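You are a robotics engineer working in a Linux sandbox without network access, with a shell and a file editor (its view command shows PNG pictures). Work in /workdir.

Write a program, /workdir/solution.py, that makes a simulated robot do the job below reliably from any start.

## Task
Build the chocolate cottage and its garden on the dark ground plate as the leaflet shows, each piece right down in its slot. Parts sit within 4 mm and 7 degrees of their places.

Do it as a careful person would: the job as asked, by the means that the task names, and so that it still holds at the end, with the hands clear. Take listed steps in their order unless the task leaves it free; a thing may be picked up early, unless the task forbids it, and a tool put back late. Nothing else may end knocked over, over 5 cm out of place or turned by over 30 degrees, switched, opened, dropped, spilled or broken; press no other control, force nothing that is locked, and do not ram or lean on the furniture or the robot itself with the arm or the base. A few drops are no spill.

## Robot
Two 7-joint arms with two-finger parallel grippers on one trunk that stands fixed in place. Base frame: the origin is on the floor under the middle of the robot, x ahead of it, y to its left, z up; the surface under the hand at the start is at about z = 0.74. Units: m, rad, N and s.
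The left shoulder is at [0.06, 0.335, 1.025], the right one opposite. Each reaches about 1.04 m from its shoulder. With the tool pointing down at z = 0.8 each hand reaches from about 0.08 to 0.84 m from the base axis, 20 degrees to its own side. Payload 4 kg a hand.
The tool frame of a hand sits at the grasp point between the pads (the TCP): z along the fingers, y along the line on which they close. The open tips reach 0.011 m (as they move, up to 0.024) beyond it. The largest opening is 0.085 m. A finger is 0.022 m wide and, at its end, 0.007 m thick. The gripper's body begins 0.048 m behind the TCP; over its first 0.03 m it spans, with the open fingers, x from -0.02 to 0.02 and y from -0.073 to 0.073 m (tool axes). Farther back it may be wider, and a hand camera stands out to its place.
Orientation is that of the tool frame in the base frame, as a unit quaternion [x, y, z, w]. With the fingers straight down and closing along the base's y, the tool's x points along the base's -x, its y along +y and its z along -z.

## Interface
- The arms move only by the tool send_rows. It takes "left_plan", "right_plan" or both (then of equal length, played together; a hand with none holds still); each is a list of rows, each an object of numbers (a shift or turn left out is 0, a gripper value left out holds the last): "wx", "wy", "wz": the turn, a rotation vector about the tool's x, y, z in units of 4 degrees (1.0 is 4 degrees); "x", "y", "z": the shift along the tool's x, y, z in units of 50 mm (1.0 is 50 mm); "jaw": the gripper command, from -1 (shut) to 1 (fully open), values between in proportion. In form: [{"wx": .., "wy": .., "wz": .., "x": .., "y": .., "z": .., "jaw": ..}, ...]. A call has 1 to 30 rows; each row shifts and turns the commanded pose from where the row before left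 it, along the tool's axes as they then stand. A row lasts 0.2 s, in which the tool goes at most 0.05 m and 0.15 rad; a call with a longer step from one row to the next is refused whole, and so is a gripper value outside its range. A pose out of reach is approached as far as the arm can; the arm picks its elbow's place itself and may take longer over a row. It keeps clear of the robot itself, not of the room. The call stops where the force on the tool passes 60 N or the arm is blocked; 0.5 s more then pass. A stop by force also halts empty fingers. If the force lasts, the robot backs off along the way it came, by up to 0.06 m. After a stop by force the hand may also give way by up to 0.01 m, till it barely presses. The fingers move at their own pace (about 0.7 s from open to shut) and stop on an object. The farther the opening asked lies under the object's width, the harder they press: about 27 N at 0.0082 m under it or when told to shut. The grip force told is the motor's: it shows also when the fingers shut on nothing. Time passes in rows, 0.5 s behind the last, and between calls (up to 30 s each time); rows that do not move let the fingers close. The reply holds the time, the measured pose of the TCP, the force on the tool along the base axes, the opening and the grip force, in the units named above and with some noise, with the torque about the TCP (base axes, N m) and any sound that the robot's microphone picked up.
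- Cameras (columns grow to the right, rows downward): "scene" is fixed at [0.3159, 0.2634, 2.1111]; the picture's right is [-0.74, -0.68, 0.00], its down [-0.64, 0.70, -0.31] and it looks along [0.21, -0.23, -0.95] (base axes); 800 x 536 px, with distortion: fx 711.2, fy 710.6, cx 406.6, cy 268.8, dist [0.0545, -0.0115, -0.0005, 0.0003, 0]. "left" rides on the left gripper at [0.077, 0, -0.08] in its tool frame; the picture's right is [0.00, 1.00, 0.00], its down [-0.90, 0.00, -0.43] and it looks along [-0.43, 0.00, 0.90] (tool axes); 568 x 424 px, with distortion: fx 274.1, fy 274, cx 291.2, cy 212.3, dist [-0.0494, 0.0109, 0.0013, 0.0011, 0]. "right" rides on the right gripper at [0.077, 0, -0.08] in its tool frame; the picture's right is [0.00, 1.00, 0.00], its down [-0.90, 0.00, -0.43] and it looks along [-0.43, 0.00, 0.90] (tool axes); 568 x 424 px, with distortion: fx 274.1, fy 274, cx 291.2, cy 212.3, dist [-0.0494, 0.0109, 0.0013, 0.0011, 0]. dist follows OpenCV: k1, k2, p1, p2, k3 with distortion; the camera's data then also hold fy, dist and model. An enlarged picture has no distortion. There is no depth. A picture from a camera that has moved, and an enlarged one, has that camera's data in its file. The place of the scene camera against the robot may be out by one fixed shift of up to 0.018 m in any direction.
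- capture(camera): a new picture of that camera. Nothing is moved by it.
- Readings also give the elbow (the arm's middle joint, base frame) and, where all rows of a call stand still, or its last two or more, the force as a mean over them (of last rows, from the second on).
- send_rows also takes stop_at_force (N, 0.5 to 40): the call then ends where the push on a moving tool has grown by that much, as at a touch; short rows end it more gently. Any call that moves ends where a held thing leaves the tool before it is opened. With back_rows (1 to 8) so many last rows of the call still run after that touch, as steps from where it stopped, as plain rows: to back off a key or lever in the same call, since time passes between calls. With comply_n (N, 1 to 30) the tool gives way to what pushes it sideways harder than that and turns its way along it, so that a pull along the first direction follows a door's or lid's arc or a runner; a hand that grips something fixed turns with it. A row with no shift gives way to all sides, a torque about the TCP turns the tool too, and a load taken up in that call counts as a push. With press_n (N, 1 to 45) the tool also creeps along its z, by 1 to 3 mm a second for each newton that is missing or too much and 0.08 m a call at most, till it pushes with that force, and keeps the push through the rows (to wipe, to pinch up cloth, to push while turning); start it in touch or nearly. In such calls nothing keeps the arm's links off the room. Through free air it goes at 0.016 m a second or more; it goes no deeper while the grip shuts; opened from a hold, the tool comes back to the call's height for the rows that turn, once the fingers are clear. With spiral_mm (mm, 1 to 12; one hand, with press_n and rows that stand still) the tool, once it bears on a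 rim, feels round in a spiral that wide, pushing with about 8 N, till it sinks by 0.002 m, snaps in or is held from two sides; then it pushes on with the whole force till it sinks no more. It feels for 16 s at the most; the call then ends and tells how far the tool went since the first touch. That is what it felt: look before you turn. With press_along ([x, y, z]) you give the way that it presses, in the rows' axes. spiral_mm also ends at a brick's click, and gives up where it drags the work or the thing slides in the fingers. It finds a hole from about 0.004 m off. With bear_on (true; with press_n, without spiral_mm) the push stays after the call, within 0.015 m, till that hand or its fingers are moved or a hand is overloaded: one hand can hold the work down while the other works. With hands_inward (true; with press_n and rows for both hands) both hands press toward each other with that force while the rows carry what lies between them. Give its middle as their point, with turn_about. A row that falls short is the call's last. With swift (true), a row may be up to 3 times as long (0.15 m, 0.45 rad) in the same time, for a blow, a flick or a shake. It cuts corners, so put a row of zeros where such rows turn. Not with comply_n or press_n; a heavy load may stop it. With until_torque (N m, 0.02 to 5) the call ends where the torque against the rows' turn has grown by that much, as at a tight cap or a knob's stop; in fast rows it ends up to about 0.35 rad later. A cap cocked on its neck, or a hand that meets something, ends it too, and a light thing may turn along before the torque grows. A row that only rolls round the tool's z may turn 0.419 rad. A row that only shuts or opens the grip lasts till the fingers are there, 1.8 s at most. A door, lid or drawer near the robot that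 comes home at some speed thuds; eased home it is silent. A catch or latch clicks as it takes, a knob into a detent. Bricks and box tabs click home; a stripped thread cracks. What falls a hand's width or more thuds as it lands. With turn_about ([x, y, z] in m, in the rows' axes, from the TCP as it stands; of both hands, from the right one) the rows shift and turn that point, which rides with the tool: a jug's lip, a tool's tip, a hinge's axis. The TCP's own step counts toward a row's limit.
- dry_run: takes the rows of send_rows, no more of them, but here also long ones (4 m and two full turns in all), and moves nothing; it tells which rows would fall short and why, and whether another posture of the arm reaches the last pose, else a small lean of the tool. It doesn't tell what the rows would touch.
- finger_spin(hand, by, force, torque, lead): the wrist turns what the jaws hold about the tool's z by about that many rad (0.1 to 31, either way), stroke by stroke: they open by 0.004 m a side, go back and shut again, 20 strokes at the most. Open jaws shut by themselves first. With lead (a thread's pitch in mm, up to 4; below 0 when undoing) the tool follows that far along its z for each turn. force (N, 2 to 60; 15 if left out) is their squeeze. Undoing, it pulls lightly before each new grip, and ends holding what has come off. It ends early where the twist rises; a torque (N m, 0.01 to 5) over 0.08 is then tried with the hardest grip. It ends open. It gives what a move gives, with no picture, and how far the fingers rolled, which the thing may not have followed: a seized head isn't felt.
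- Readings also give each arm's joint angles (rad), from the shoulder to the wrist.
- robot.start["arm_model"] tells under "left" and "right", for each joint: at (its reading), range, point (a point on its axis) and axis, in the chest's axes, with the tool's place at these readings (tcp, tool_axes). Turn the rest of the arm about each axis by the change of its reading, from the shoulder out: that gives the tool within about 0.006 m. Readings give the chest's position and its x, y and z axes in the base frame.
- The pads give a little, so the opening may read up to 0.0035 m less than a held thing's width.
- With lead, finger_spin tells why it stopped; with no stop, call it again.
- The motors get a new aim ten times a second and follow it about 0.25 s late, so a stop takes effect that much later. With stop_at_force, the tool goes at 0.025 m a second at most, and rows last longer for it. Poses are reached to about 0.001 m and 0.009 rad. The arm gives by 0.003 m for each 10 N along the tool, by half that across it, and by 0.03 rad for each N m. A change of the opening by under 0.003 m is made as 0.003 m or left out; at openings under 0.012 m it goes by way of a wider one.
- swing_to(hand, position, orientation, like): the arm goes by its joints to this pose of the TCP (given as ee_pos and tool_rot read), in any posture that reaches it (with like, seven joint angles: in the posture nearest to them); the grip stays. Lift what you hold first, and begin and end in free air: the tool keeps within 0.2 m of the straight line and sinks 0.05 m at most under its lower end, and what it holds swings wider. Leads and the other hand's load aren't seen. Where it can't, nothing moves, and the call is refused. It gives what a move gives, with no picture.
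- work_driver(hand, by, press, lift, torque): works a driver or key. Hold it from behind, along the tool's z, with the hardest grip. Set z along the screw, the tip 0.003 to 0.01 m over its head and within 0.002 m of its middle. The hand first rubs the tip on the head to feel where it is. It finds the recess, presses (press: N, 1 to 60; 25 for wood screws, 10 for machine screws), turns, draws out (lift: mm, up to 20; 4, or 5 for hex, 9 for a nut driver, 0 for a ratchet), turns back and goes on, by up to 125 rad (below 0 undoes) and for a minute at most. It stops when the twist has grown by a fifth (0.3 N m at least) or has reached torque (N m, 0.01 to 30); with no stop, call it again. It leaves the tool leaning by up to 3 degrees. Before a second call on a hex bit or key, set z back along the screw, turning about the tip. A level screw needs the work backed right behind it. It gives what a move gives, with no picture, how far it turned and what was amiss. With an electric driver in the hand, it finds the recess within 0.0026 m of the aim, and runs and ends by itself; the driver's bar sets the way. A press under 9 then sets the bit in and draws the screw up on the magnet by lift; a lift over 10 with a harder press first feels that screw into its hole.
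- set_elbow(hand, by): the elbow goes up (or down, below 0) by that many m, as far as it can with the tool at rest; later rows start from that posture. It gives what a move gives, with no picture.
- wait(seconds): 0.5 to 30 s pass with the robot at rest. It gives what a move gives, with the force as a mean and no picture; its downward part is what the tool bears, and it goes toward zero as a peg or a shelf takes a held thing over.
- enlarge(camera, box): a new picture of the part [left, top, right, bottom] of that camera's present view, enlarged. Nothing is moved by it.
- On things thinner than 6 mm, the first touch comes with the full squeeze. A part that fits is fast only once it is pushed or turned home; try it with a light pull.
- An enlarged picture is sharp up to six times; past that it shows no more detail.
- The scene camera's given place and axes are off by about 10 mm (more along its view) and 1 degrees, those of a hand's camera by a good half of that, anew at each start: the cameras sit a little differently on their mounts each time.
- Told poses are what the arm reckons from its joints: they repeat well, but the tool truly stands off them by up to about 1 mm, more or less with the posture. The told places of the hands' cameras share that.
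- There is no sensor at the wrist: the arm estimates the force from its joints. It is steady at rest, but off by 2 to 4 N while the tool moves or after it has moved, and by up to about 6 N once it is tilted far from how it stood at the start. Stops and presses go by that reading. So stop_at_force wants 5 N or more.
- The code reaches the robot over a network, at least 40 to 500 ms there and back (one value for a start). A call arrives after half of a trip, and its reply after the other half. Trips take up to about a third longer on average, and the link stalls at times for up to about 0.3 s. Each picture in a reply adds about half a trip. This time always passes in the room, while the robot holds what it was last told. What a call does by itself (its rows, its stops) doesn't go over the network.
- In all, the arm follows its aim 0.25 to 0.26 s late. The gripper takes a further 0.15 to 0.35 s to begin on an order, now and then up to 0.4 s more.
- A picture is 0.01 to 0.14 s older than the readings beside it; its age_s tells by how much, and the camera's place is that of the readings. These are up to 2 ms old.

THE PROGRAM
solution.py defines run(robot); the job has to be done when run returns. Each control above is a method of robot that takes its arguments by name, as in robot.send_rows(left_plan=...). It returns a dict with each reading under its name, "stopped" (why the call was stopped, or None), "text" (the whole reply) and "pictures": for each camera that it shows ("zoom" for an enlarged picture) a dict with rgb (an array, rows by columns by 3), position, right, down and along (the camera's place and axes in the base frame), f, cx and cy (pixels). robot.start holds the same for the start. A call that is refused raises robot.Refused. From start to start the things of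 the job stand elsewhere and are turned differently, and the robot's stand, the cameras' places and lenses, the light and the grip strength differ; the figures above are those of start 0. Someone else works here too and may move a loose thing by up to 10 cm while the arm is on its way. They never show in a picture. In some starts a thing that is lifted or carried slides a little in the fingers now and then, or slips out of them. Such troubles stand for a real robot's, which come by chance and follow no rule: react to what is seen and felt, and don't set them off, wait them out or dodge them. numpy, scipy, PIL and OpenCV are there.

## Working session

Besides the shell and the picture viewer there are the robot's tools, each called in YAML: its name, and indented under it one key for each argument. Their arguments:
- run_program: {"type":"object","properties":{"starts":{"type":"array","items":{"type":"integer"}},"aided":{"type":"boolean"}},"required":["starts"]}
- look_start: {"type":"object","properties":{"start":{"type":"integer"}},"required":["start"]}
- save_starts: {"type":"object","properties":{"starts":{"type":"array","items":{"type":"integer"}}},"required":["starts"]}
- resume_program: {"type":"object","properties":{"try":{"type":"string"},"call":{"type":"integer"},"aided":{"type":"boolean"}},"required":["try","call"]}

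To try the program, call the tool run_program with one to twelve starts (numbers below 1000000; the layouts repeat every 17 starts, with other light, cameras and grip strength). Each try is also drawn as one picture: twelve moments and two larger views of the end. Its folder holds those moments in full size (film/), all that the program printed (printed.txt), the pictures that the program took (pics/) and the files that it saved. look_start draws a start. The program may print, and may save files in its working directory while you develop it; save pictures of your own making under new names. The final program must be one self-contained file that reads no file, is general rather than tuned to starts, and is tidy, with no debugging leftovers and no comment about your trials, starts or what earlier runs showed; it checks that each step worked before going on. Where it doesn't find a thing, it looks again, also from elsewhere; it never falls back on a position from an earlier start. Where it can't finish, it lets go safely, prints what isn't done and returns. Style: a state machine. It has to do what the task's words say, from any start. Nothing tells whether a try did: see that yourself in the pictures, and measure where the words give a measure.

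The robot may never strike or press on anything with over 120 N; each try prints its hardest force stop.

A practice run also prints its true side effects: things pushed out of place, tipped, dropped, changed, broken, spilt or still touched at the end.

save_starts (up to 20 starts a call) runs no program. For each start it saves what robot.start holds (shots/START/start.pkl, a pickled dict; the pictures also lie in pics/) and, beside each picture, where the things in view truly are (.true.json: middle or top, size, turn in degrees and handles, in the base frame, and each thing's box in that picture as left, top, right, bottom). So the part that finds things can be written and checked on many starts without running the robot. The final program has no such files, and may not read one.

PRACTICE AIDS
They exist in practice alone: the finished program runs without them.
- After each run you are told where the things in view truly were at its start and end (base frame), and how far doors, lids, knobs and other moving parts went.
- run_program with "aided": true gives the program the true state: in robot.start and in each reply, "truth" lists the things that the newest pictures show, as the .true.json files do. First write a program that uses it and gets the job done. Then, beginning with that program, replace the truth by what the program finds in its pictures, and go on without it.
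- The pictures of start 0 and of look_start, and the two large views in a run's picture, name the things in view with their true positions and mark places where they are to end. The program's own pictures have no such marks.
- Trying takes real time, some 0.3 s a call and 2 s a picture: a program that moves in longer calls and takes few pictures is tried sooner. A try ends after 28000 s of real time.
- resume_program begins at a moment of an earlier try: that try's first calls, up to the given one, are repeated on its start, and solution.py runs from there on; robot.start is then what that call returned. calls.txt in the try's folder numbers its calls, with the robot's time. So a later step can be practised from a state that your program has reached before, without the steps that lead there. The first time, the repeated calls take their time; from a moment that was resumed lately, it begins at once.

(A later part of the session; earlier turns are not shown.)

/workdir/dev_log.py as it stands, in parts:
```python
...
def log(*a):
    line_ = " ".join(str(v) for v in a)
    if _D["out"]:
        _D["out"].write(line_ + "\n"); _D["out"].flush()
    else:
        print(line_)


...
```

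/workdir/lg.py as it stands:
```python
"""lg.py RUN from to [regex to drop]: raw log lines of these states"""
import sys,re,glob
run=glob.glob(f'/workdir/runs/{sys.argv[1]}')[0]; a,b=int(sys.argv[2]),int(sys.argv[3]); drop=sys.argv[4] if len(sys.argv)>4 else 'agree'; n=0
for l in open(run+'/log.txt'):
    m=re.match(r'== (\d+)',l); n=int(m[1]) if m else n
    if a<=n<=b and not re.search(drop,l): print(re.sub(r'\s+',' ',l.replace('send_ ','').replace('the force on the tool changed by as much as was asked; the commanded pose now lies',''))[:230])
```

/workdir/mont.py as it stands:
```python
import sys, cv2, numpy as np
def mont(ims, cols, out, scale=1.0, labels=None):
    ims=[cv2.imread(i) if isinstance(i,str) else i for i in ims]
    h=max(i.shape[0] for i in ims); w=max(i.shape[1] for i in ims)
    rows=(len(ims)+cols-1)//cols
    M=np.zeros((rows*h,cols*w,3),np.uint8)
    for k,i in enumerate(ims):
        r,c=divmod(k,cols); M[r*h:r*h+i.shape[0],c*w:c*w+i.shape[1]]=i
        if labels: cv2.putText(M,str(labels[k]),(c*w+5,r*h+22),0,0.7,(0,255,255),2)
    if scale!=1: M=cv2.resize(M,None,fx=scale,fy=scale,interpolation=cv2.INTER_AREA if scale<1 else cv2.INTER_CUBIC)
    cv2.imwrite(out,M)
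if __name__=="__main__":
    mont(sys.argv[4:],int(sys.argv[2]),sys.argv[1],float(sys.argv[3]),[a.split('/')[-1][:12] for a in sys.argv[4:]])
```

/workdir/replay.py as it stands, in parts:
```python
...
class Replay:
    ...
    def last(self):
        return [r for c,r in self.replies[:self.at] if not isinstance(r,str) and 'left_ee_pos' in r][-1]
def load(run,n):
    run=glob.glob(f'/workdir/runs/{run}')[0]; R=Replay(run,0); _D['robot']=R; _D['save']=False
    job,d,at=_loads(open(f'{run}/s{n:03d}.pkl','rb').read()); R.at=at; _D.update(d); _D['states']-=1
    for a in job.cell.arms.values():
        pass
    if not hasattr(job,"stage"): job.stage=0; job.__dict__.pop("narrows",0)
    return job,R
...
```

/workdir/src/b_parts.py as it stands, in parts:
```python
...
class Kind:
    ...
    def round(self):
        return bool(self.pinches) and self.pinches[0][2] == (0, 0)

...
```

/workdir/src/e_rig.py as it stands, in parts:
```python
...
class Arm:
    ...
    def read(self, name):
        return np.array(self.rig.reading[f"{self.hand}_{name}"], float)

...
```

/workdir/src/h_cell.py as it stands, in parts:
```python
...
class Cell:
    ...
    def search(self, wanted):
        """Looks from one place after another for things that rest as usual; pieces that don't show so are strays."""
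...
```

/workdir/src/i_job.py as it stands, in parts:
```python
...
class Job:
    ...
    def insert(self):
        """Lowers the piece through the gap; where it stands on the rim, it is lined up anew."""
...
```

```bash
cd /workdir && export OMP_NUM_THREADS=1; python3 - <<'E'
import cv2,glob,sys
sys.path.insert(0,'/workdir')
from mont import mont
ims=[];ls=[]
for s in (34,36,37,39,40,33):
    im=cv2.imread(f'/workdir/runs/020_start{s}/film.png'); ims.append(im[560:1000,640:1280]); ls.append(str(s))
mont(ims,3,'/workdir/v/m.png',0.8,ls)
E
for s in 34 36 37 39 40; do python3 sm.py 020_start$s 60 200 | cut -c1-330 | tail -n 12; done
```

```text
# 020_start34
 I -1/0.3 SEAT[-0.05 0.07 0.02 -0.04 -0.02 0.04]
63 right roof t593: 1.5 r w57 15 0 111 -> r w57 42 35 72  2.2 | INJ !!66 SETBACK the roof was let fall 67RECOVER
68 right roof t637: 69SURVEY !!69 SETBACK the roof is not found 70RECOVER
71 right roof t1254: 72SURVEY !!72 SETBACK the roof is not found 73RECOVER
74 right roof t1937: 75SURVEY
76 right roof t2064: !!76 SETBACK no grip takes the right roof to its place 77RECOVER
78 right roof t2064: !!78 SETBACK no grip takes the right roof to its place 79RECOVER
80 right roof t2064: !!80 SETBACK no grip takes the right roof to its place 81RECOVER
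 130/1.0 A 12/0.7 I -1/0.4 SEAT[-0.1 -0.17 0.03 0.01 -0.03 -0.34]
66 right roof t534: 1.5 r w57 15 0 70 -> r w57 42 35 72  2.6 | INJ !!69 SETBACK the roof was let fall 70RECOVER
71 right roof t573: 72SURVEY
73 right roof t640: 3.5 r w57 45 35 70 -> r w57 48 35 72  4.0 | 82/7.0 A 17/0.2 I 1/0.3 SEAT[-0.36 -0.07 0.17 -0. -0.01 0.04]
81 left roof t715: 9.2 r w57 60 0 70 -> l w57 40 0 72 MEET [665.  76. 846.] 3.9 | INJ !!83 SETBACK the roof was let fall 84RECOVER
85 left roof t756: 86SURVEY
87 left roof t838: 9.2 r w57 60 0 70 -> l w57 40 0 72 MEET [665.  86. 854.] 3.5 |* !!91 SETBACK the roof slipped out of the left hand 92RECOVER
93 left roof t942: 94SURVEY
95 left roof t1008: 9.2 r w57 44 35 70 -> l w57 42 35 72 MEET [665.  97. 864.] 3.9 | !!96 SETBACK the roof is not where it was 97RECOVER
98 left roof t1020: 99SURVEY !!99 SETBACK the roof is not found 100RECOVER
101 left roof t1630: 102SURVEY
103 left roof t1735: !!103 SETBACK no grip takes the left roof to its place 104RECOVER
# 020_start37
 SEAT[ 0.13 -0.08 -0.06 0.04 0.04 0.16]
62 right roof t560: 1.5 r w57 15 0 111 -> r w57 42 35 72  1.4 | INJ !!65 SETBACK the roof was let fall 66RECOVER
67 right roof t592: 68SURVEY
69 right roof t653: 6.9 l w57 24 0 91 -> r w57 42 35 72 MEET [665.  52. 884.] 3.5 | 94/1.8 A 17/1.0 I 1/0.5 SEAT[-0.44 -0.03 0.15 0.03 -0.04 -0.03]
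78 back gable t791: 79SURVEY
80 back gable t1160: 3.6 l w8 60 0 132 -> l w8 60 0 131  1.6 | 132/0.6 A 11/1.5 12/1.2 12/0.4 I !!85 SETBACK the plate is not where it was 86RECOVER
87 back gable t1230: 88SURVEY !!88 SETBACK the ground plate is not found 89RECOVER
90 back gable t1280: 91SURVEY !!91 SETBACK the ground plate is not found 92RECOVER
93 back gable t1342: 94SURVEY !!94 SETBACK the ground plate is not found 95RECOVER
# 020_start39
 SEAT[ 0.41 -0.24 0.24 -0.01 -0.09 -0.07]
61 door t681: 1.6 l w26 15 0 70 -> l w26 15 0 131  3.5 | 130/0.9 A 12/1.0 11/1.0 12/0.5 I -0/0.2 SEAT[-0.04 -0.04 0.03 -0.01 -0.01 -0.17]
69 right roof t749: 1.7 r w57 15 0 125 -> r w57 42 35 72  1.9 | !!71 SETBACK the roof is no longer where it was 72RECOVER
73 right roof t772: 74SURVEY
75 right roof t782: 2.0 r w57 15 0 111 -> r w57 42 35 72  2.2 | INJ !!78 SETBACK the roof was let fall 79RECOVER
80 right roof t827: 81SURVEY
82 right roof t871: !!82 SETBACK no grip takes the right roof to its place 83RECOVER
84 right roof t871: !!84 SETBACK no grip takes the right roof to its place 85RECOVER
86 right roof t871: !!86 SETBACK no grip takes the right roof to its place 87RECOVER
88 right roof t871:
# 020_start40
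 I -1/0.2 SEAT[-0.11 -0.12 0.01 0.04 -0.04 -0.06]
63 right roof t568: 1.6 r w57 15 0 70 -> r w57 42 35 72  2.2 | INJ !!66 SETBACK the roof was let fall 67RECOVER
68 right roof t611: 69SURVEY !!69 SETBACK the roof is not found 70RECOVER
71 right roof t1192: 72SURVEY !!72 SETBACK the roof is not found 73RECOVER
74 right roof t1783: 75SURVEY
76 front gable t1900: 77SURVEY
78 back gable t1989: 79SURVEY
80 back gable t2062: 3.8 r w8 60 0 131 -> r w8 60 0 131  1.7 | 131/2.1 A 11/0.2 I 0/0.7 SEAT[-0.19 0.05 -0.19 -0.03 -0.05 -0.12]
88 front gable t2130: 0.4 r w8 16 0 132 -> r w8 15 0 131  1.5 | 132/1.7 A 11/0.3 I -0/0.4 SEAT[ 0.12 -0.1 -0.18 0.05 0.05 -0.03]
96 right roof t2188: !!96 SETBACK no grip takes the right roof to its place 97RECOVER
```

View /workdir/v/m.png

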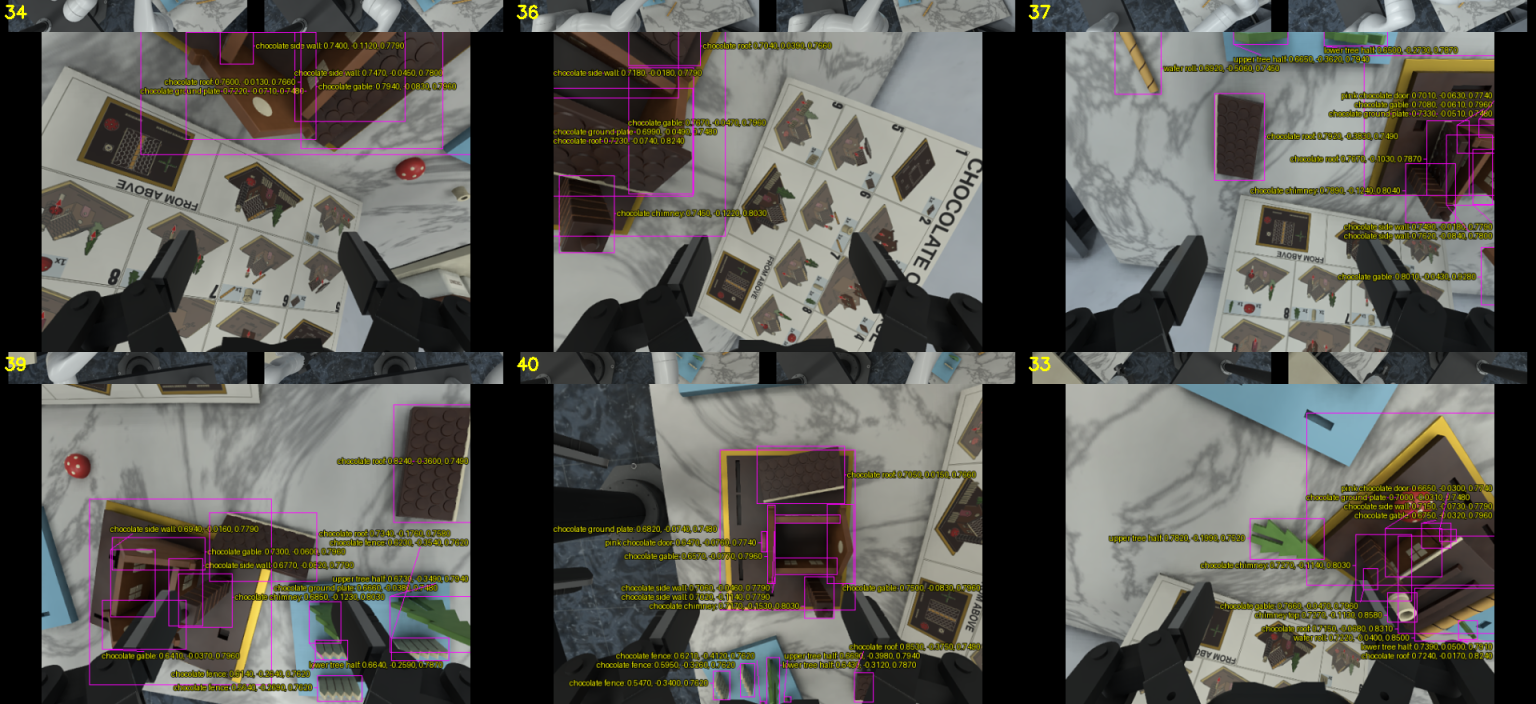

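```bash
cd /workdir && export OMP_NUM_THREADS=1; python3 sm.py 020_start33 60 300 | cut -c1-250; grep -n "jaw" runs/020_start33/log.txt | awk '$(NF-2)>3' | cut -c1-120 | tail -n 12
```

```text
# 020_start33
 I -0/0.3 SEAT[-0.06 -0.2 -0.04 0.03 -0.02 -0.39]
63 right roof t603: 1.6 r w57 15 0 125 -> r w57 42 35 72  2.1 | INJ !!66 SETBACK the roof was let fall 67RECOVER
68 right roof t648: 69SURVEY
70 right roof t739: 71SURVEY
72 right roof t805: 9.4 r w57 14 0 130 -> l w57 57 35 72 MEET [638.  97. 874.] 6.2 | !!75 REFUSED swing_to was refused: it found no way there; nothing moved 71/4.7 A 17/0.2 I 0/0.4 SEAT[-0.07 -0.32 -0.04 -0.01 -0.02 0.1 ]
81 left roof t932: 6.8 r w57 30 0 70 -> r w57 30 0 70 RELAY [560.  90.] 4.9 | !!82 SETBACK the roof is not where it was 83RECOVER
84 left roof t951: 85SURVEY
86 left roof t958: 6.8 r w57 30 0 70 -> r w57 30 0 70 RELAY [560.  90.] 4.5 | INJ !!88 SETBACK the roof was let fall 89RECOVER
90 left roof t989: 91SURVEY
92 left roof t1045: 6.8 r w57 30 0 70 -> r w57 30 0 70 RELAY [560.  90.] 4.7 | 95SET_DOWN
96 left roof t1101: 3.4 l w57 15 0 70 -> l w57 42 35 72  1.7 | 73/0.7 A 16/1.0 I 0/0.5 SEAT[-0.16 0.02 0.1 -0.03 -0.05 0.01]
104 chimney top t1170: 2.0 l w17 45 0 70 -> l w17 45 0 40  4.4 | INJ !!107 SETBACK the chimney top was let fall 108RECOVER
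109 chimney top t1232: 110SURVEY
111 chimney top t1428: 6.5 l w17 31 0 70 -> r w17 30 0 40 MEET [624.  88. 893.] 76.5 | 40/1.2 A 13/0.8 I 0/0.2 SEAT[ 0.06 0.3 0.2 -0.09 -0.06 -0. ]
120 wafer roll t1596: 3.3 r w11 15 0 70 -> r w11 15 0 40  4.6 | INJ !!122 SETBACK the wafer roll was let fall 123RECOVER
124 wafer roll t1641: 125SURVEY
126 wafer roll t1695: 3.1 r w11 15 0 70 -> r w11 15 0 40  3.7 | 44/2.0 A 12/1.0 I 4/0.7 SEAT[-0.05 -0.44 0.32 -0.05 -0.05 0.01]
134 toadstool stalk t1786: 2.2 r w14 30 0 70 -> r w14 30 0 139  15.0 | INJ !!136 SETBACK the toadstool stalk was let fall 137RECOVER
138 toadstool stalk t1830: 139SURVEY
140 toadstool stalk t1886: 4.2 l w14 15 0 70 -> r w14 30 0 139 MEET [676. 134. 898.] 44.2 | 146/1.0 A 12/0.5 I 1/0.8 SEAT[ 0.32 -0.31 0.09 0.09 0.04 0. ]
149 lower tree half t2026: 1.5 r w6 45 0 121 -> r w6 45 0 128  2.1 | 127/0.9 A 12/0.8 12/0.4 I 0/0.8 SEAT[-0.01 -0.17 -0.06 0.07 0.03 0.22]
157 toadstool hat t2107: 4.0 r w36 45 0 70 -> r w36 45 0 114  8.0 | INJ !!159 SETBACK the toadstool hat was let fall 160RECOVER
161 toadstool hat t2168: 162SURVEY
163 toadstool hat t2222: 4.5 l w36 35 0 116 -> r w36 15 0 114 MEET [626. 120. 854.] 20.8 | 112/1.2 A 10/1.4 I -1/1.6 SEAT[ 0.32 -0.52 0.05 0.02 -0.01 0. ]
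172 upper tree half t2431: 2.9 r w6 30 0 70 -> r w6 30 0 128  4.4 |* !!175 SETBACK the upper tree half slipped out of the right hand 176RECOVER
177 upper tree half t2469: 178SURVEY
179 upper tree half t2519: !!179 SETBACK no grip takes the upper tree half to its place 180RECOVER
181 upper tree half t2519: !!181 SETBACK no grip takes the upper tree half to its place 182RECOVER
183 upper tree half t2519: !!183 SETBACK no grip takes the upper tree half to its place 184RECOVER
185 upper tree half t2519: !!185 SETBACK no grip takes the upper tree half to its place 186RECOVER
187 upper tree half t2519: !!187 SETBACK no grip takes the upper tree half to its place 188RECOVER
595:   336 send_ r n4 jaw [ 713.9 -169.1  942.7] F [-2. -1.  0.] open 65.5 0.2 t 644  heard: thud 
703:   388 send_ r n1 jaw [ 728.6 -257.8  772.4] F [0. 0. 0.] open 57.2 25.6 t 838  
722:   404 send_ l n1 jaw [637.4 127.5 873.6] F [1. 3. 2.] open 56.9 25.8 t 877  
817:   453 send_ r n1 jaw [ 820.2 -330.7  766.8] F [0. 0. 0.] open 57.2 25.5 t 981  
868:   486 send_ r n1 jaw [ 814.2 -335.5  767.2] F [-0.  0. -0.] open 57.2 25.6 t 1075  
902:   512 send_ l n1 jaw [560.7  90.8 771.4] F [-1. -0.  1.] open 57.2 26.0 t 1128  
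975:   564 send_ l n4 jaw [701.6 157.7 899.3] F [ 2. -0.  2.] open 25.6 0.1 t 1223  heard: thud 
1288:   798 send_ r n1 jaw [682.6 204.9 782.4] F [-1.  1. -0.] open 12.4 26.7 t 1822  
1333:   827 send_ l n1 jaw [698.9 219.1 788.3] F [1. 0. 2.] open 12.4 26.9 t 1934  
1355:   842 send_ r n1 jaw [661.8  99.5 891.3] F [-1. -3. -0.] open 12.4 26.2 t 1968  
1445:   879 send_ r n1 jaw [ 636.6 -261.8  824.6] F [-2. -1.  0.] open 5.2 24.7 t 2055  
1685:   1063 send_ r n1 jaw [ 654.  -361.6  802.3] F [-1. -2.  1.] open 4.9 24.9 t 2460  
```

```bash
cd /workdir && export OMP_NUM_THREADS=1; for s in 33 34 35 36 37 38 39 40; do echo -n "$s: "; grep "n1 jaw" runs/020_start$s/log.txt | awk '{for(i=1;i<=NF;i++) if($i=="open" && ($(i+2)>3 || $(i+1)<2)) printf "%s/%s ", $(i+1), $(i+2)}'; echo; done; python3 - <<'E'
import pickle
for s in (33,38):
    R=pickle.load(open(f'/workdir/runs/020_start{s}/replies.pkl','rb'))
    n=0
    for k,(c,r) in enumerate(R[:60]):
        if c=='wait': print(s,k,r['left_opening'],r['left_gripper_force'],r['right_opening'],r['right_gripper_force'])
E
```

```text
33: 0.0/20.3 0.0/21.9 7.9/26.4 7.9/26.9 74.9/25.6 7.9/26.6 7.9/26.8 19.6/26.4 25.6/26.2 57.2/25.8 57.2/25.6 56.9/25.8 57.2/25.5 57.2/25.6 57.2/26.0 12.4/26.7 12.4/26.9 12.4/26.2 5.2/24.7 4.9/24.9 
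34: 0.0/21.0 0.0/20.8 8.0/26.3 7.6/26.4 8.0/25.8 8.0/25.8 8.0/25.7 20.0/25.8 26.0/19.4 57.2/19.9 
35: 0.0/28.6 0.0/29.7 8.0/18.2 8.0/31.1 8.0/17.7 8.0/19.6 19.9/19.3 25.5/16.1 57.0/17.3 57.0/17.8 57.0/17.1 57.0/16.8 57.0/18.5 12.9/16.4 
36: 0.0/19.3 0.0/19.3 8.0/24.0 8.0/23.5 8.0/23.4 8.0/24.0 19.8/23.8 25.8/22.7 57.4/23.1 57.4/22.6 57.4/23.0 57.4/23.0 56.6/23.5 
37: 0.0/16.6 0.0/13.3 7.9/20.8 7.9/20.9 7.9/20.5 7.9/21.0 19.9/15.8 25.6/16.2 57.1/19.6 57.1/17.1 57.1/17.8 7.9/20.6 
38: 0.0/16.3 0.0/12.5 8.1/19.6 8.1/19.9 8.1/19.6 8.1/20.0 8.1/20.0 19.9/15.2 25.5/17.5 57.1/19.1 57.7/19.2 57.1/19.3 57.1/19.3 57.1/19.3 57.1/19.3 12.9/14.1 12.9/14.9 5.6/18.7 5.6/18.9 
39: 0.0/29.8 0.0/29.0 8.0/31.4 8.0/31.8 7.2/29.1 8.0/29.6 8.0/31.1 8.0/32.2 19.6/22.6 26.0/22.2 57.2/21.6 
40: 0.0/28.3 0.0/28.4 7.9/28.2 7.6/28.7 7.9/29.1 7.9/27.8 7.9/28.4 19.4/34.4 25.6/20.9 57.2/29.1 7.6/30.1 7.9/28.4 
33 4 0.0 20.5 0.0851 0.1
33 5 0.0 20.8 0.0851 0.0
33 6 0.0 20.4 0.0851 0.0
33 19 0.0851 0.0 0.0 21.7
33 20 0.0851 0.0 0.0 21.9
33 21 0.0851 0.1 0.0 21.3
38 4 0.0 16.1 0.0851 0.1
38 5 0.0 15.6 0.0851 0.0
38 6 0.0 16.3 0.0851 0.1
38 20 0.0848 0.0 0.0 12.6
38 21 0.0848 0.0 0.0 12.0
38 22 0.0848 0.0 0.0 12.7
```

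```bash
cd /workdir && export OMP_NUM_THREADS=1; python3 lg.py 020_start34 65 67 | cut -c1-130; for s in 33 35 36 37 38 39 40; do grep -A1 "INJECT roof" runs/020_start$s/log.txt | grep INJ | head -n 1; done; python3 - <<'E'
import re,glob
for f in sorted(glob.glob('/workdir/runs/0[12]*/log.txt')):
    L=open(f).read().splitlines(); tg=None; st=''; last=[]
    for i,l in enumerate(L):
        if l.startswith('=='): st=l.split()[2]+' '+l[l.index('['):l.index(']')+1]
        m=re.search(r'jaw \[(.*?)\].* open ([\d.]+) ([\d.]+) t (\d+)',l)
        if m and float(m[3])>0.5 and float(m[2])>2: tg=int(m[4]); p0=m[1]
        m=re.search(r' \[(.*?)\] F.* t (\d+)',l)
        if m: t=int(m[2]); p=m[1]
        if 'SETBACK' in l and ('slipped' in l or 'held thing' in l): print(f[14:26],st,'dt',t-tg,'from',re.sub(' +',' ',p0),'at',re.sub(' +',' ',p))
E
```

```text
== 65 PICK [right roof] call 328 t 603 cpu 87 
 329 r n1 jaw [ 765.1 -273.2 920.5] F [-1. -0. 1.] open 69.6 0.1 t 604 
 330 r n2 [ 777. -273.1 877.1] F [-1. -1. 1.] open 69.6 0.0 t 606 
 331 r n18 [ 777.7 -274. 805.8] F [-0. 0. 1.] open 69.6 0.0 t 610 
 333 r n11 [ 776.8 -274. 766.2] F [-0. -1. 1.] open 69.6 0.0 t 613 
 334 r n1 [ 777.6 -273. 766.6] F [-1. -1. 0.] open 69.6 0.1 t 614 
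 335 r n1 [ 777.4 -274.1 765.9] F [-0. -1. -0.] open 69.6 0.1 t 615 
 336 r n1 jaw [ 777.5 -274.1 766.4] F [-0. -1. -0.] open 57.2 19.9 t 616 
 337 r n4 [ 777.7 -274.1 786. ] F [-2. -1. -2.] open 57.2 19.7 t 618 
 338 r n4 [ 777. -274.4 876.9] F [-1. -3. -2.] open 57.2 19.7 t 620 
== 66 CARRY [right roof] call 338 t 620 cpu 87 
 339 swing l n0 [ 399.7 400. 1020.5] F [ 1. -2. -1.] open 84.8 0.0 t 625 dq 0.06 
 340 r n1 [ 777.2 -273.4 887.3] F [-0. -2. -2.] open 57.2 20.0 t 626 
 341 swing r n0 [ 754.2 -275.3 922.6] F [ 2. -0. -2.] open 57.2 19.9 t 629 dq 0.01 
 342 swing r n0 [ 728. -110.8 922.8] F [ 3. -1. 0.] open 57.2 19.7 t 631 dq 0.01 
 INJECT roof [ 740.4 -101.1 909.6] yaw -95.4 tilt 40.0 
 343 r n4 jaw [727.3 -70.5 943. ] F [ 2. -0. 1.] open 65.6 0.0 t 633 heard: thud 
 345 r n1 jaw [726.9 -70.1 942.9] F [3. 0. 0.] open 85.2 0.0 t 636 
 346 r n2 [726.6 -70.1 992.7] F [3. 1. 1.] open 85.2 0.0 t 637 
 SETBACK the roof was let fall 
== 67 RECOVER [right roof] call 346 t 637 cpu 87 
  INJECT roof [ 728.2 -203.7  906.7] yaw -96.5 tilt 27.4
  INJECT roof [738.4 -45.6 914.4] yaw -64.4 tilt 39.9
  INJECT roof [723.4 -74.7 909.7] yaw -84.8 tilt 39.7
  INJECT roof [760.2 -74.8 919.5] yaw -78.6 tilt 39.9
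  INJECT roof [724.4 -48.8 908.3] yaw -99.8 tilt 40.0
  INJECT roof [ 714.9 -174.5  933.7] yaw -105.0 tilt 22.3
  INJECT roof [ 703.7 -102.5  908.2] yaw -94.0 tilt 39.9
014_start2/l CARRY [right wall] dt 16 from 547.1 297.7 817.3 at 678.1 5.3 987.5
016_start2/l CARRY [left roof] dt 15 from 561.3 24.6 940.6 at 514.6 127.2 959.5
016_start6/l PICK [left wall] dt 2 from 611.5 327.1 817.5 at 611.7 326.4 889.1
016_start8/l PICK [right roof] dt 3 from  741.7 -291.1 766.3 at  741.4 -290.1 876.2
016_start8/l PICK [lower tree half] dt 3 from  649.6 -313.7 823.7 at  649.5 -312.8 862.9
018_start25/ PICK [right fence] dt 3 from  603. -409.2 782.2 at  602.6 -408.9 852.8
018_start26/ CARRY [right roof] dt 4 from  761.8 -265.5 766.9 at 653.7 -61.2 917.4
018_start26/ PICK [left roof] dt 3 from  846.7 -356.4 767.2 at  845.9 -355.9 836.6
018_start29/ CARRY [left wall] dt 7 from 664.2 349.4 813.  at 676. 293.8 942.6
018_start29/ CARRY [right fence] dt 5 from  618.3 -379.6 784.  at  627.2 -367.3 840.9
020_start33/ CARRY [upper tree half] dt 9 from  654. -361.6 802.3 at  683.3 -275.4 955.9
020_start36/ CARRY [left roof] dt 24 from 664.4 102.6 881.4 at 708.8 20. 913.4
020_start39/ PICK [back gable] dt 4 from 665.8 380.4 813.9 at 665.8 380.4 945. 
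```

```bash
cd /workdir && export OMP_NUM_THREADS=1; cat /tmp/t22.py; sed -n 150,300p src/a_geometry.py
```

```text
import sys; A=sys.argv[1:]; sys.argv=['x']
exec(open('/workdir/replay.py').read().split("if __name__")[0])
job,R=load(A[0],int(A[1]))
_lp=likely_poses; ims=[]
def likely_poses(views,kind,low,high):
    r=_lp(views,kind,low,high)
    print('box',low*1000,high*1000)
    for s,T in r[:6]: print('   %.3f'%s,apply(T,kind.shape.middle)*1000,'tilt',np.degrees(np.arccos(T[2,2])).round())
    for v in views:
        im=np.clip(v.rgb*1.3,0,255).astype(np.uint8)[...,::-1].copy()
        for k,(s,T) in enumerate(r[:3]):
            for p in v.project(apply(T,kind.shape.corners))[0]:
                if abs(p).max()<3000: cv2.circle(im,tuple(p.astype(int)),2,[(0,255,0),(0,255,255),(255,0,255)][k],-1)
        ims.append(im)
    return r
_D['quiet']=True
try: job.state=getattr(job,job.state.name.lower())()
except (Setback,IndexError) as e: print('ENDED',repr(e))
mont(ims[:int(A[2]) if len(A)>2 else 9],3,'/workdir/v/m.png',0.8)
def both(outline):
    return [outline, [(-x, z) for x, z in outline]]


def whole(half_outline):
    return half_outline + [(-x, z) for x, z in half_outline]


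class Shape:
    """A union of convex solids."""

    def __init__(self, solids):
        self.solids = solids
        self.bulk = [s for s in solids if not s.paint]
        self.corners = np.vstack([s.points for s in solids])
        self.low, self.high = self.corners.min(0), self.corners.max(0)
        self.middle = (self.low + self.high) / 2
        self.frame = np.array(list(product(*zip(self.low, self.high))))
        self.radius = np.linalg.norm(self.corners - self.middle, axis=1).max()
        self.edges = np.vstack([s.edges for s in solids if s.exact] or [np.zeros((0, 4, 3))])

    @cached_property
    def skin(self):
        return np.vstack([s.skin(np.clip(np.linalg.norm(s.high - s.low) / 9, 4 * MM, 14 * MM)) for s in self.bulk])

    @cached_property
    def speckle(self):
        """Points strewn evenly over the outer surface, with their normals and colours."""
        rng, triangles = np.random.default_rng(0), np.vstack([s.triangles for s in self.solids])
        normals = np.vstack([s.normals for s in self.solids])
        colours = np.concatenate([[s.colour] * len(s.triangles) for s in self.solids])
        areas = np.linalg.norm(np.cross(triangles[:, 1] - triangles[:, 0], triangles[:, 2] - triangles[:, 0]), axis=1)
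        chosen = rng.choice(len(areas), 1200, p=areas / areas.sum())
        points = np.einsum("kc,kcx->kx", rng.dirichlet(np.ones(3), len(chosen)), triangles[chosen])
        over = points + 0.01 * MM * normals[chosen]
        outer = np.all([(over @ s.planes[:, :3].T + s.planes[:, 3]).max(1) > 0 for s in self.solids], axis=0)
        return points[outer], normals[chosen][outer], colours[chosen][outer]

    def distance(self, points, limit):
        """For each point, a lower bound of its distance from the shape (below 0 inside), up to the limit."""
        out = np.full(len(points), limit)
        for s in self.bulk:
            near = np.nonzero(((points > s.low - limit) & (points < s.high + limit)).all(1))[0]
            out[near] = np.minimum(out[near], (points[near] @ s.planes[:, :3].T + s.planes[:, 3]).max(1))
        return out

    def cast(self, origin, rays):
        """Depth, colour and normal at which each ray first meets the shape."""
        depth = np.full(len(rays), np.inf)
        colour, normal = np.zeros(len(rays), int), np.zeros((len(rays), 3))
        to_middle = self.middle - origin
        near = np.nonzero(to_middle @ to_middle - (rays @ to_middle) ** 2 < self.radius ** 2)[0]
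        for s in self.solids if len(near) else ():
            rate = rays[near] @ s.planes[:, :3].T
            rate[np.abs(rate) < 1e-12] = 1e-12
            t = -(s.planes[:, :3] @ origin + s.planes[:, 3]) / rate
            entries = np.where(rate < 0, t, -np.inf)
            enter, leave = entries.max(1), np.where(rate > 0, t, np.inf).min(1)
            hit = (enter < leave) & (enter > 0) & (enter < depth[near])
            depth[near[hit]], colour[near[hit]] = enter[hit], s.colour
            normal[near[hit]] = s.planes[entries[hit].argmax(1), :3]
        return depth, colour, normal


class Frame:
    """A pose that may ride on a parent. Once freed, a fit may shift it along and turn it about its pivot's axes."""

    def __init__(self, local, parent=None):
        self.base, self.parent = local, parent
        self.change, self.pivot, self.spread = np.zeros(6), np.eye(4), None

    @property
    def local(self):
        return self.base @ self.pivot @ twist(self.change) @ inv(self.pivot) if self.change.any() else self.base

    @property
    def pose(self):
        return self.local if self.parent is None else self.parent.pose @ self.local

    @property
    def chain(self):
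        return [self] if self.parent is None else self.parent.chain + [self]

    def put(self, T, parent=None):
        self.base, self.parent, self.change = (T if parent is None else inv(parent.pose) @ T), parent, np.zeros(6)

    def free(self, spread, pivot=np.eye(4)):
        self.base, self.change, self.pivot = twist(untwist(self.local)), np.zeros(6), pivot
        return self.allow(spread)

    def allow(self, spread):
        """How far it may be from where it was freed, in mm and degrees."""
        self.spread = np.maximum(spread, 0.001) * np.repeat([MM, DEG], 3)
        return self


class Thing(Frame):
    """A shape at a pose."""

    def __init__(self, shape, local, parent=None, kind=None):
        super().__init__(local, parent)
        self.shape, self.kind = shape, kind

    @property
    def middle(self):
        return apply(self.pose, self.shape.middle)

    @property
    def corners(self):
        return apply(self.pose, self.shape.corners)

    def loosen(self, spread):
        """Frees it along and about the base's axes through its middle."""
        return self.free(spread, inv(self.pose) @ shift(self.middle))


def cast(things, origin, rays):
    """Depth, colour and normal at which each ray first meets one of the things."""
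    depth, colour, normal = np.full(len(rays), np.inf), np.zeros(len(rays), int), np.zeros((len(rays), 3))
    for thing in things:
        T = thing.pose
        rot = T[:3, :3]
        d, c, n = thing.shape.cast((origin - T[:3, 3]) @ rot, rays @ rot)
        nearer = d < depth
        depth[nearer], colour[nearer], normal[nearer] = d[nearer], c[nearer], n[nearer] @ rot.T
    return depth, colour, normal


def distances(cloud, things, limit):
    """For each point its distance from the things, up to the limit."""
    room, (x, y, z) = np.full(len(cloud), limit), np.ascontiguousarray(cloud.T)
    for thing in things:
        T = thing.pose
        frame = apply(T, thing.shape.frame)
        low, high = frame.min(0) - limit, frame.max(0) + limit
        near = np.nonzero((z < high[2]) & (z > low[2]) & (y < high[1]) & (y > low[1]) & (x < high[0]) & (x > low[0]))[0]
        if len(near):
            room[near] = np.minimum(room[near], thing.shape.distance(apply(inv(T), cloud[near]), limit))
    return room


def swept(points, poses):
    """The points at each of the poses."""
    poses = np.reshape(poses, (-1, 4, 4))
    return points @ poses[:, :3, :3].transpose(0, 2, 1) + poses[:, None, :3, 3]


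def clearance(points, poses, things, limit):
    """For each pose of the points, their least distance from the things, up to the limit."""
    cloud = swept(points, poses)
    return distances(cloud.reshape(-1, 3), things, limit).reshape(cloud.shape[:2]).min(1)
```

```bash
cd /workdir && export OMP_NUM_THREADS=1; timeout 500 python3 /tmp/t22.py 020_start40 69 6 2>&1 | grep -v "send_\|swing" | head -n 40 | cut -c1-150
```

```text
== 69 SURVEY [right roof] call 334 t 0 cpu 1
box [ 502.39 -261.62  740.34] [902.39 138.38 880.34]
   0.067 [ 900.12 -196.54  789.36] tilt 48.0
   0.062 [ 902.36 -208.89  792.4 ] tilt 96.0
   0.062 [ 893.93 -193.81  796.23] tilt 50.0
   0.062 [ 902.14 -212.63  781.65] tilt 79.0
   0.061 [ 901.74 -196.9   791.68] tilt 45.0
   0.061 [ 899.51 -196.53  795.08] tilt 117.0
box [ 819.75 -276.9   740.34] [ 980.48 -116.17  869.73]
   0.080 [ 912.13 -202.94  762.32] tilt 32.0
   0.079 [ 933.18 -209.56  766.42] tilt 16.0
   0.076 [ 913.47 -204.34  760.17] tilt 32.0
   0.075 [ 946.37 -208.47  767.49] tilt 171.0
   0.071 [ 941.96 -207.84  759.62] tilt 10.0
   0.068 [ 920.54 -207.42  766.95] tilt 28.0
      agree roof 0.35 n396 pic119
      agree roof 0.35 n374 pic119
      agree roof 0.20 n364 pic119
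      agree roof 0.45 n374 pic119
      agree roof 0.43 n341 pic119
box [ 600.   -200.    740.34] [1000.    200.    880.34]
   0.120 [970.35 -51.51 769.96] tilt 165.0
   0.113 [943.97 -64.66 781.72] tilt 14.0
   0.111 [954.05 -51.2  785.34] tilt 129.0
   0.108 [952.18 -57.55 780.1 ] tilt 162.0
   0.108 [961.26 -51.5  777.37] tilt 131.0
   0.101 [944.81 -57.36 776.97] tilt 12.0
box [ 889.98 -131.88  740.34] [1050.71   28.85  850.33]
   0.096 [949.65 -64.72 776.94] tilt 148.0
   0.087 [944.1  -58.51 774.97] tilt 25.0
   0.084 [956.33 -62.76 762.3 ] tilt 21.0
   0.076 [950.39 -55.76 764.6 ] tilt 34.0
   0.073 [939.57 -55.14 789.73] tilt 149.0
   0.068 [938.14 -59.85 787.75] tilt 150.0
      agree roof 0.53 n488 pic125
      agree roof 0.47 n391 pic125
      agree roof 0.42 n415 pic125
      agree roof 0.30 n393 pic125
      agree roof 0.30 n415 pic125
box [ 863.6  -145.03  740.34] [1024.33   15.71  862.08]
```

View /workdir/v/m.png

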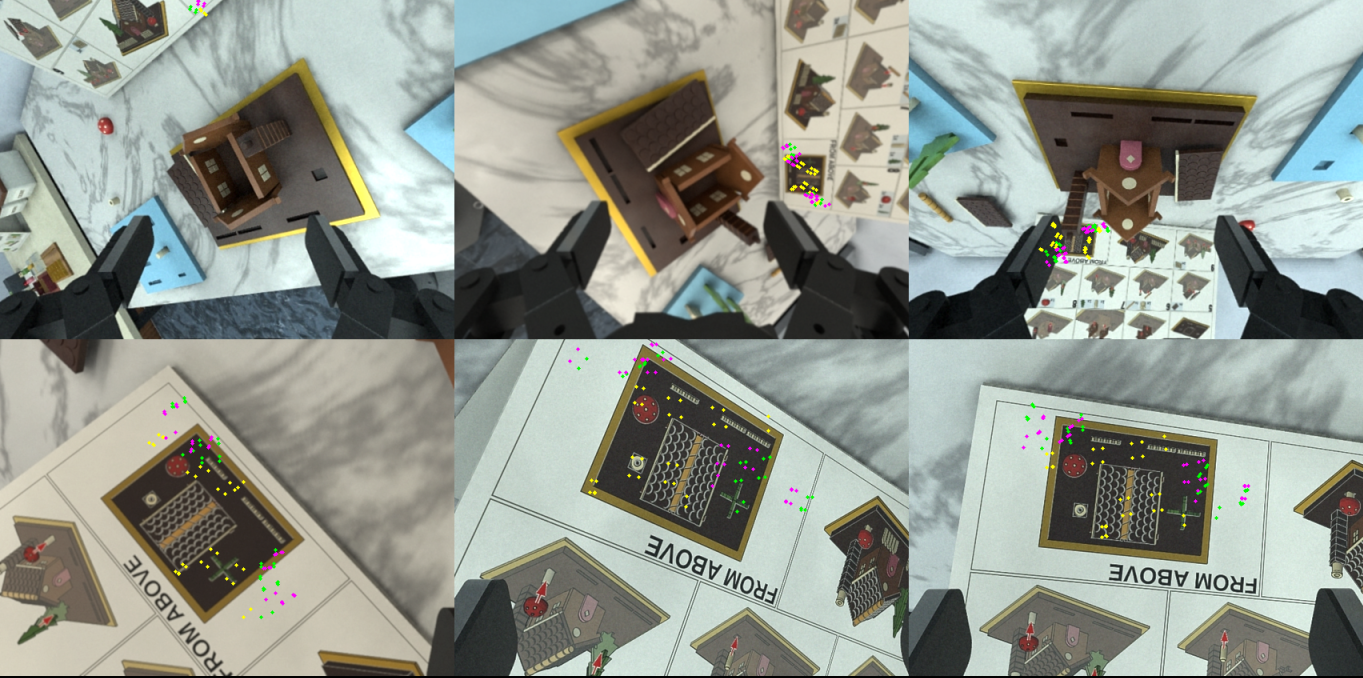

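```bash
cd /workdir && export OMP_NUM_THREADS=1; cat > tl.py <<'E'
"""tl.py RUN namepart...: true poses over time, in the plate's frame (changes over 1.5 mm / 2 deg)"""
import sys,pickle,re,numpy as np
run=sys.argv[1]; reps=pickle.load(open(f'/workdir/runs/{run}/replies.pkl','rb')); last={}; P=None; tt=0
states=[(int(m[2]),int(m[1])) for l in open(f'/workdir/runs/{run}/log.txt') for m in [re.match(r'== (\d+) .* call (\d+)',l)] if m]
k=0
for c,r in reps:
    if isinstance(r,str): continue
    k+=1; tt=r.get('time_s',tt)
    for t in r.get('truth') or []:
        if 'plate' in t['name']: P=t
    for t in r.get('truth') or []:
        if P and any(n in t['name'] for n in sys.argv[2:]):
            a=np.radians(P['yaw']); d=(np.array(t['centre'])-P['centre'])*1000; p=np.array([d[0]*np.cos(a)+d[1]*np.sin(a),-d[0]*np.sin(a)+d[1]*np.cos(a),t['centre'][2]*1000-740])
            if np.abs(p[:2]).max()>170: continue
            old=last.setdefault(t['name'],[]); v=np.r_[p,t['tilt']*0.75]
            if not any(np.abs(v-o).max()<1.6 for o in old[-3:]):
                old.append(v); print(f"s{max(s for c_,s in states if c_<k)} c{k} {t['name'][-9:]} {p.round().astype(int)} yaw {(t['yaw']-P['yaw'])%360:.0f} tilt {t['tilt']}",end=' | ')
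print()
E
python3 tl.py 020_start37 gable | cut -c1-1500 | tail -c 900; python3 tl.py 020_start40 gable | tail -c 900;  python3 tl.py 020_start38 chimney | tail -c 700; python3 lg.py 020_start37 77 79 'send_|swing' | cut -c1-100 | head -n 50
```

```text
0 tilt 0 | s14 c108 ate gable [  3 -24  68] yaw 0 tilt 0 | s14 c109 ate gable [  5 -24  68] yaw 0 tilt 1 | s15 c118 ate gable [  6 -24  56] yaw 0 tilt 0 | s15 c118 ate gable [ 5 68 56] yaw 0 tilt 0 | s65 c333 ate gable [ 5 71 56] yaw 0 tilt 5 | s82 c492 ate gable [ 5 70 65] yaw 1 tilt 3 | s82 c493 ate gable [  5 -28  56] yaw 0 tilt 6 | s82 c493 ate gable [  5  71 178] yaw 1 tilt 3 | s83 c494 ate gable [  5  70 187] yaw 1 tilt 3 | s83 c495 ate gable [  5  68 188] yaw 1 tilt 1 | s83 c496 ate gable [  5 -27  56] yaw 0 tilt 5 | s84 c500 ate gable [ 4 67 66] yaw 0 tilt 0 | s84 c501 ate gable [ 4 67 68] yaw 0 tilt 0 | s84 c509 ate gable [ 5 69 67] yaw 0 tilt 0 | s84 c510 ate gable [  5 -27  56] yaw 0 tilt 5 | s85 c511 ate gable [ 4 68 56] yaw 0 tilt 0 | s86 c514 ate gable [ 4 68 75] yaw 0 tilt 0 | s86 c515 ate gable [  5  68 188] yaw 0 tilt 0 | s88 c516 ate gable [  5 -26  56] yaw 0 tilt 4 | 
1 tilt 1 | s16 c127 ate gable [ 4 67 56] yaw 0 tilt 0 | s66 c331 ate gable [  5 -27  56] yaw 0 tilt 4 | s66 c331 ate gable [ 5 75 56] yaw 0 tilt 8 | s82 c712 ate gable [ 5 76 77] yaw 0 tilt 8 | s82 c713 ate gable [  4  74 187] yaw 0 tilt 9 | s83 c714 ate gable [  5 -27  56] yaw 0 tilt 4 | s83 c714 ate gable [  4  69 187] yaw 0 tilt 0 | s84 c720 ate gable [ 5 68 71] yaw 0 tilt 1 | s84 c721 ate gable [ 5 68 67] yaw 0 tilt 0 | s84 c722 ate gable [  5 -27  56] yaw 0 tilt 4 | s85 c726 ate gable [ 4 68 56] yaw 0 tilt 0 | s90 c746 ate gable [  4 -27  76] yaw 0 tilt 4 | s90 c747 ate gable [  4 -27 189] yaw 0 tilt 4 | s91 c748 ate gable [  4 -23 189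] yaw 0 tilt 0 | s91 c748 ate gable [ 4 68 56] yaw 0 tilt 0 | s92 c753 ate gable [  5 -24  70] yaw 0 tilt 1 | s92 c754 ate gable [  4 -25  66] yaw 0 tilt 1 | s93 c758 ate gable [  5 -24  56] yaw 0 tilt 0 | s93 c758 ate gable [ 4 68 56] yaw 0 tilt 0 | 
s52 c270 e chimney [-92  -3 183] yaw 4 tilt 2 | s52 c271 e chimney [ 77  41 182] yaw 1 tilt 0 | s52 c272 e chimney [ 76  41 180] yaw 0 tilt 0 | s53 c277 e chimney [77 42 75] yaw 1 tilt 0 | s54 c284 e chimney [77 41 63] yaw 1 tilt 0 | s175 c1247 e chimney [72 40 64] yaw 0 tilt 6 | 
== 77 CHECK [left roof] call 397 t 754 cpu 102 
 agree ground plate 0.88 n529 pic143 [ 0.5 0.3 0.9 0. 0. -0. ] [0.5 0. 0.1 0. 0.1 0.1] 
 agree roof 0.98 n172 pic143 
 agree roof 0.98 n172 pic143 
 agree ground plate 0.96 n281 pic143 [ 0.5 0.3 0.9 0. 0. -0. ] [0.5 0. 0.1 0. 0.1 0.1] 
 agree gable 0.17 n52 pic143 
 agree gable 0.00 n0 pic143 
 agree gable 0.00 n0 pic143 
 agree gable 0.00 n0 pic143 
 agree gable 0.00 n0 pic143 
 agree gable 0.83 n106 pic145 
 agree gable 0.83 n106 pic145 
 agree gable 0.93 n59 pic145 
 agree side wall 0.86 n57 pic145 
 agree side wall 1.00 n50 pic145 
 agree chimney 0.95 n38 pic145 
 agree door 1.00 n10 pic145 
 AT roof [760. -75.3 824.2] yaw -78.6 tilt 40.0 
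 SEAT right roof [-0.44 -0.03 0.15 0.03 -0.04 -0.03] 
 TRUE chocolate roof [760. -74. 824.] -79.0 40 
== 78 CHOOSE [back gable] call 406 t 791 cpu 104 
== 79 SURVEY [back gable] call 406 t 791 cpu 104 
 agree gable 0.20 n266 pic151 
 agree gable 0.28 n315 pic151 
 agree gable 0.34 n293 pic151 
 agree gable 0.24 n255 pic151 
 agree gable 0.25 n253 pic151 
 agree gable 0.26 n178 pic156 
 agree gable 0.34 n241 pic156 
 agree gable 0.35 n228 pic156 
 agree gable 0.26 n238 pic156 
 agree gable 0.30 n206 pic156 
 agree gable 0.27 n198 pic158 
 agree gable 0.28 n208 pic158 
 agree gable 0.14 n181 pic158 
 agree gable 0.24 n210 pic158 
 agree gable 0.33 n224 pic158 
 agree gable 0.24 n292 pic164 
 agree gable 0.29 n295 pic164 
 agree gable 0.26 n278 pic164 
 agree gable 0.30 n321 pic164 
 agree gable 0.28 n298 pic164 
 agree gable 0.03 n30 pic167 
 agree gable 0.09 n44 pic167 
 agree gable 0.13 n23 pic167 
 agree gable 0.35 n97 pic167 
 agree gable 0.06 n72 pic167 
 agree gable 0.39 n132 pic173 
 agree gable 0.94 n157 pic173 
 agree gable 0.30 n148 pic173 
```

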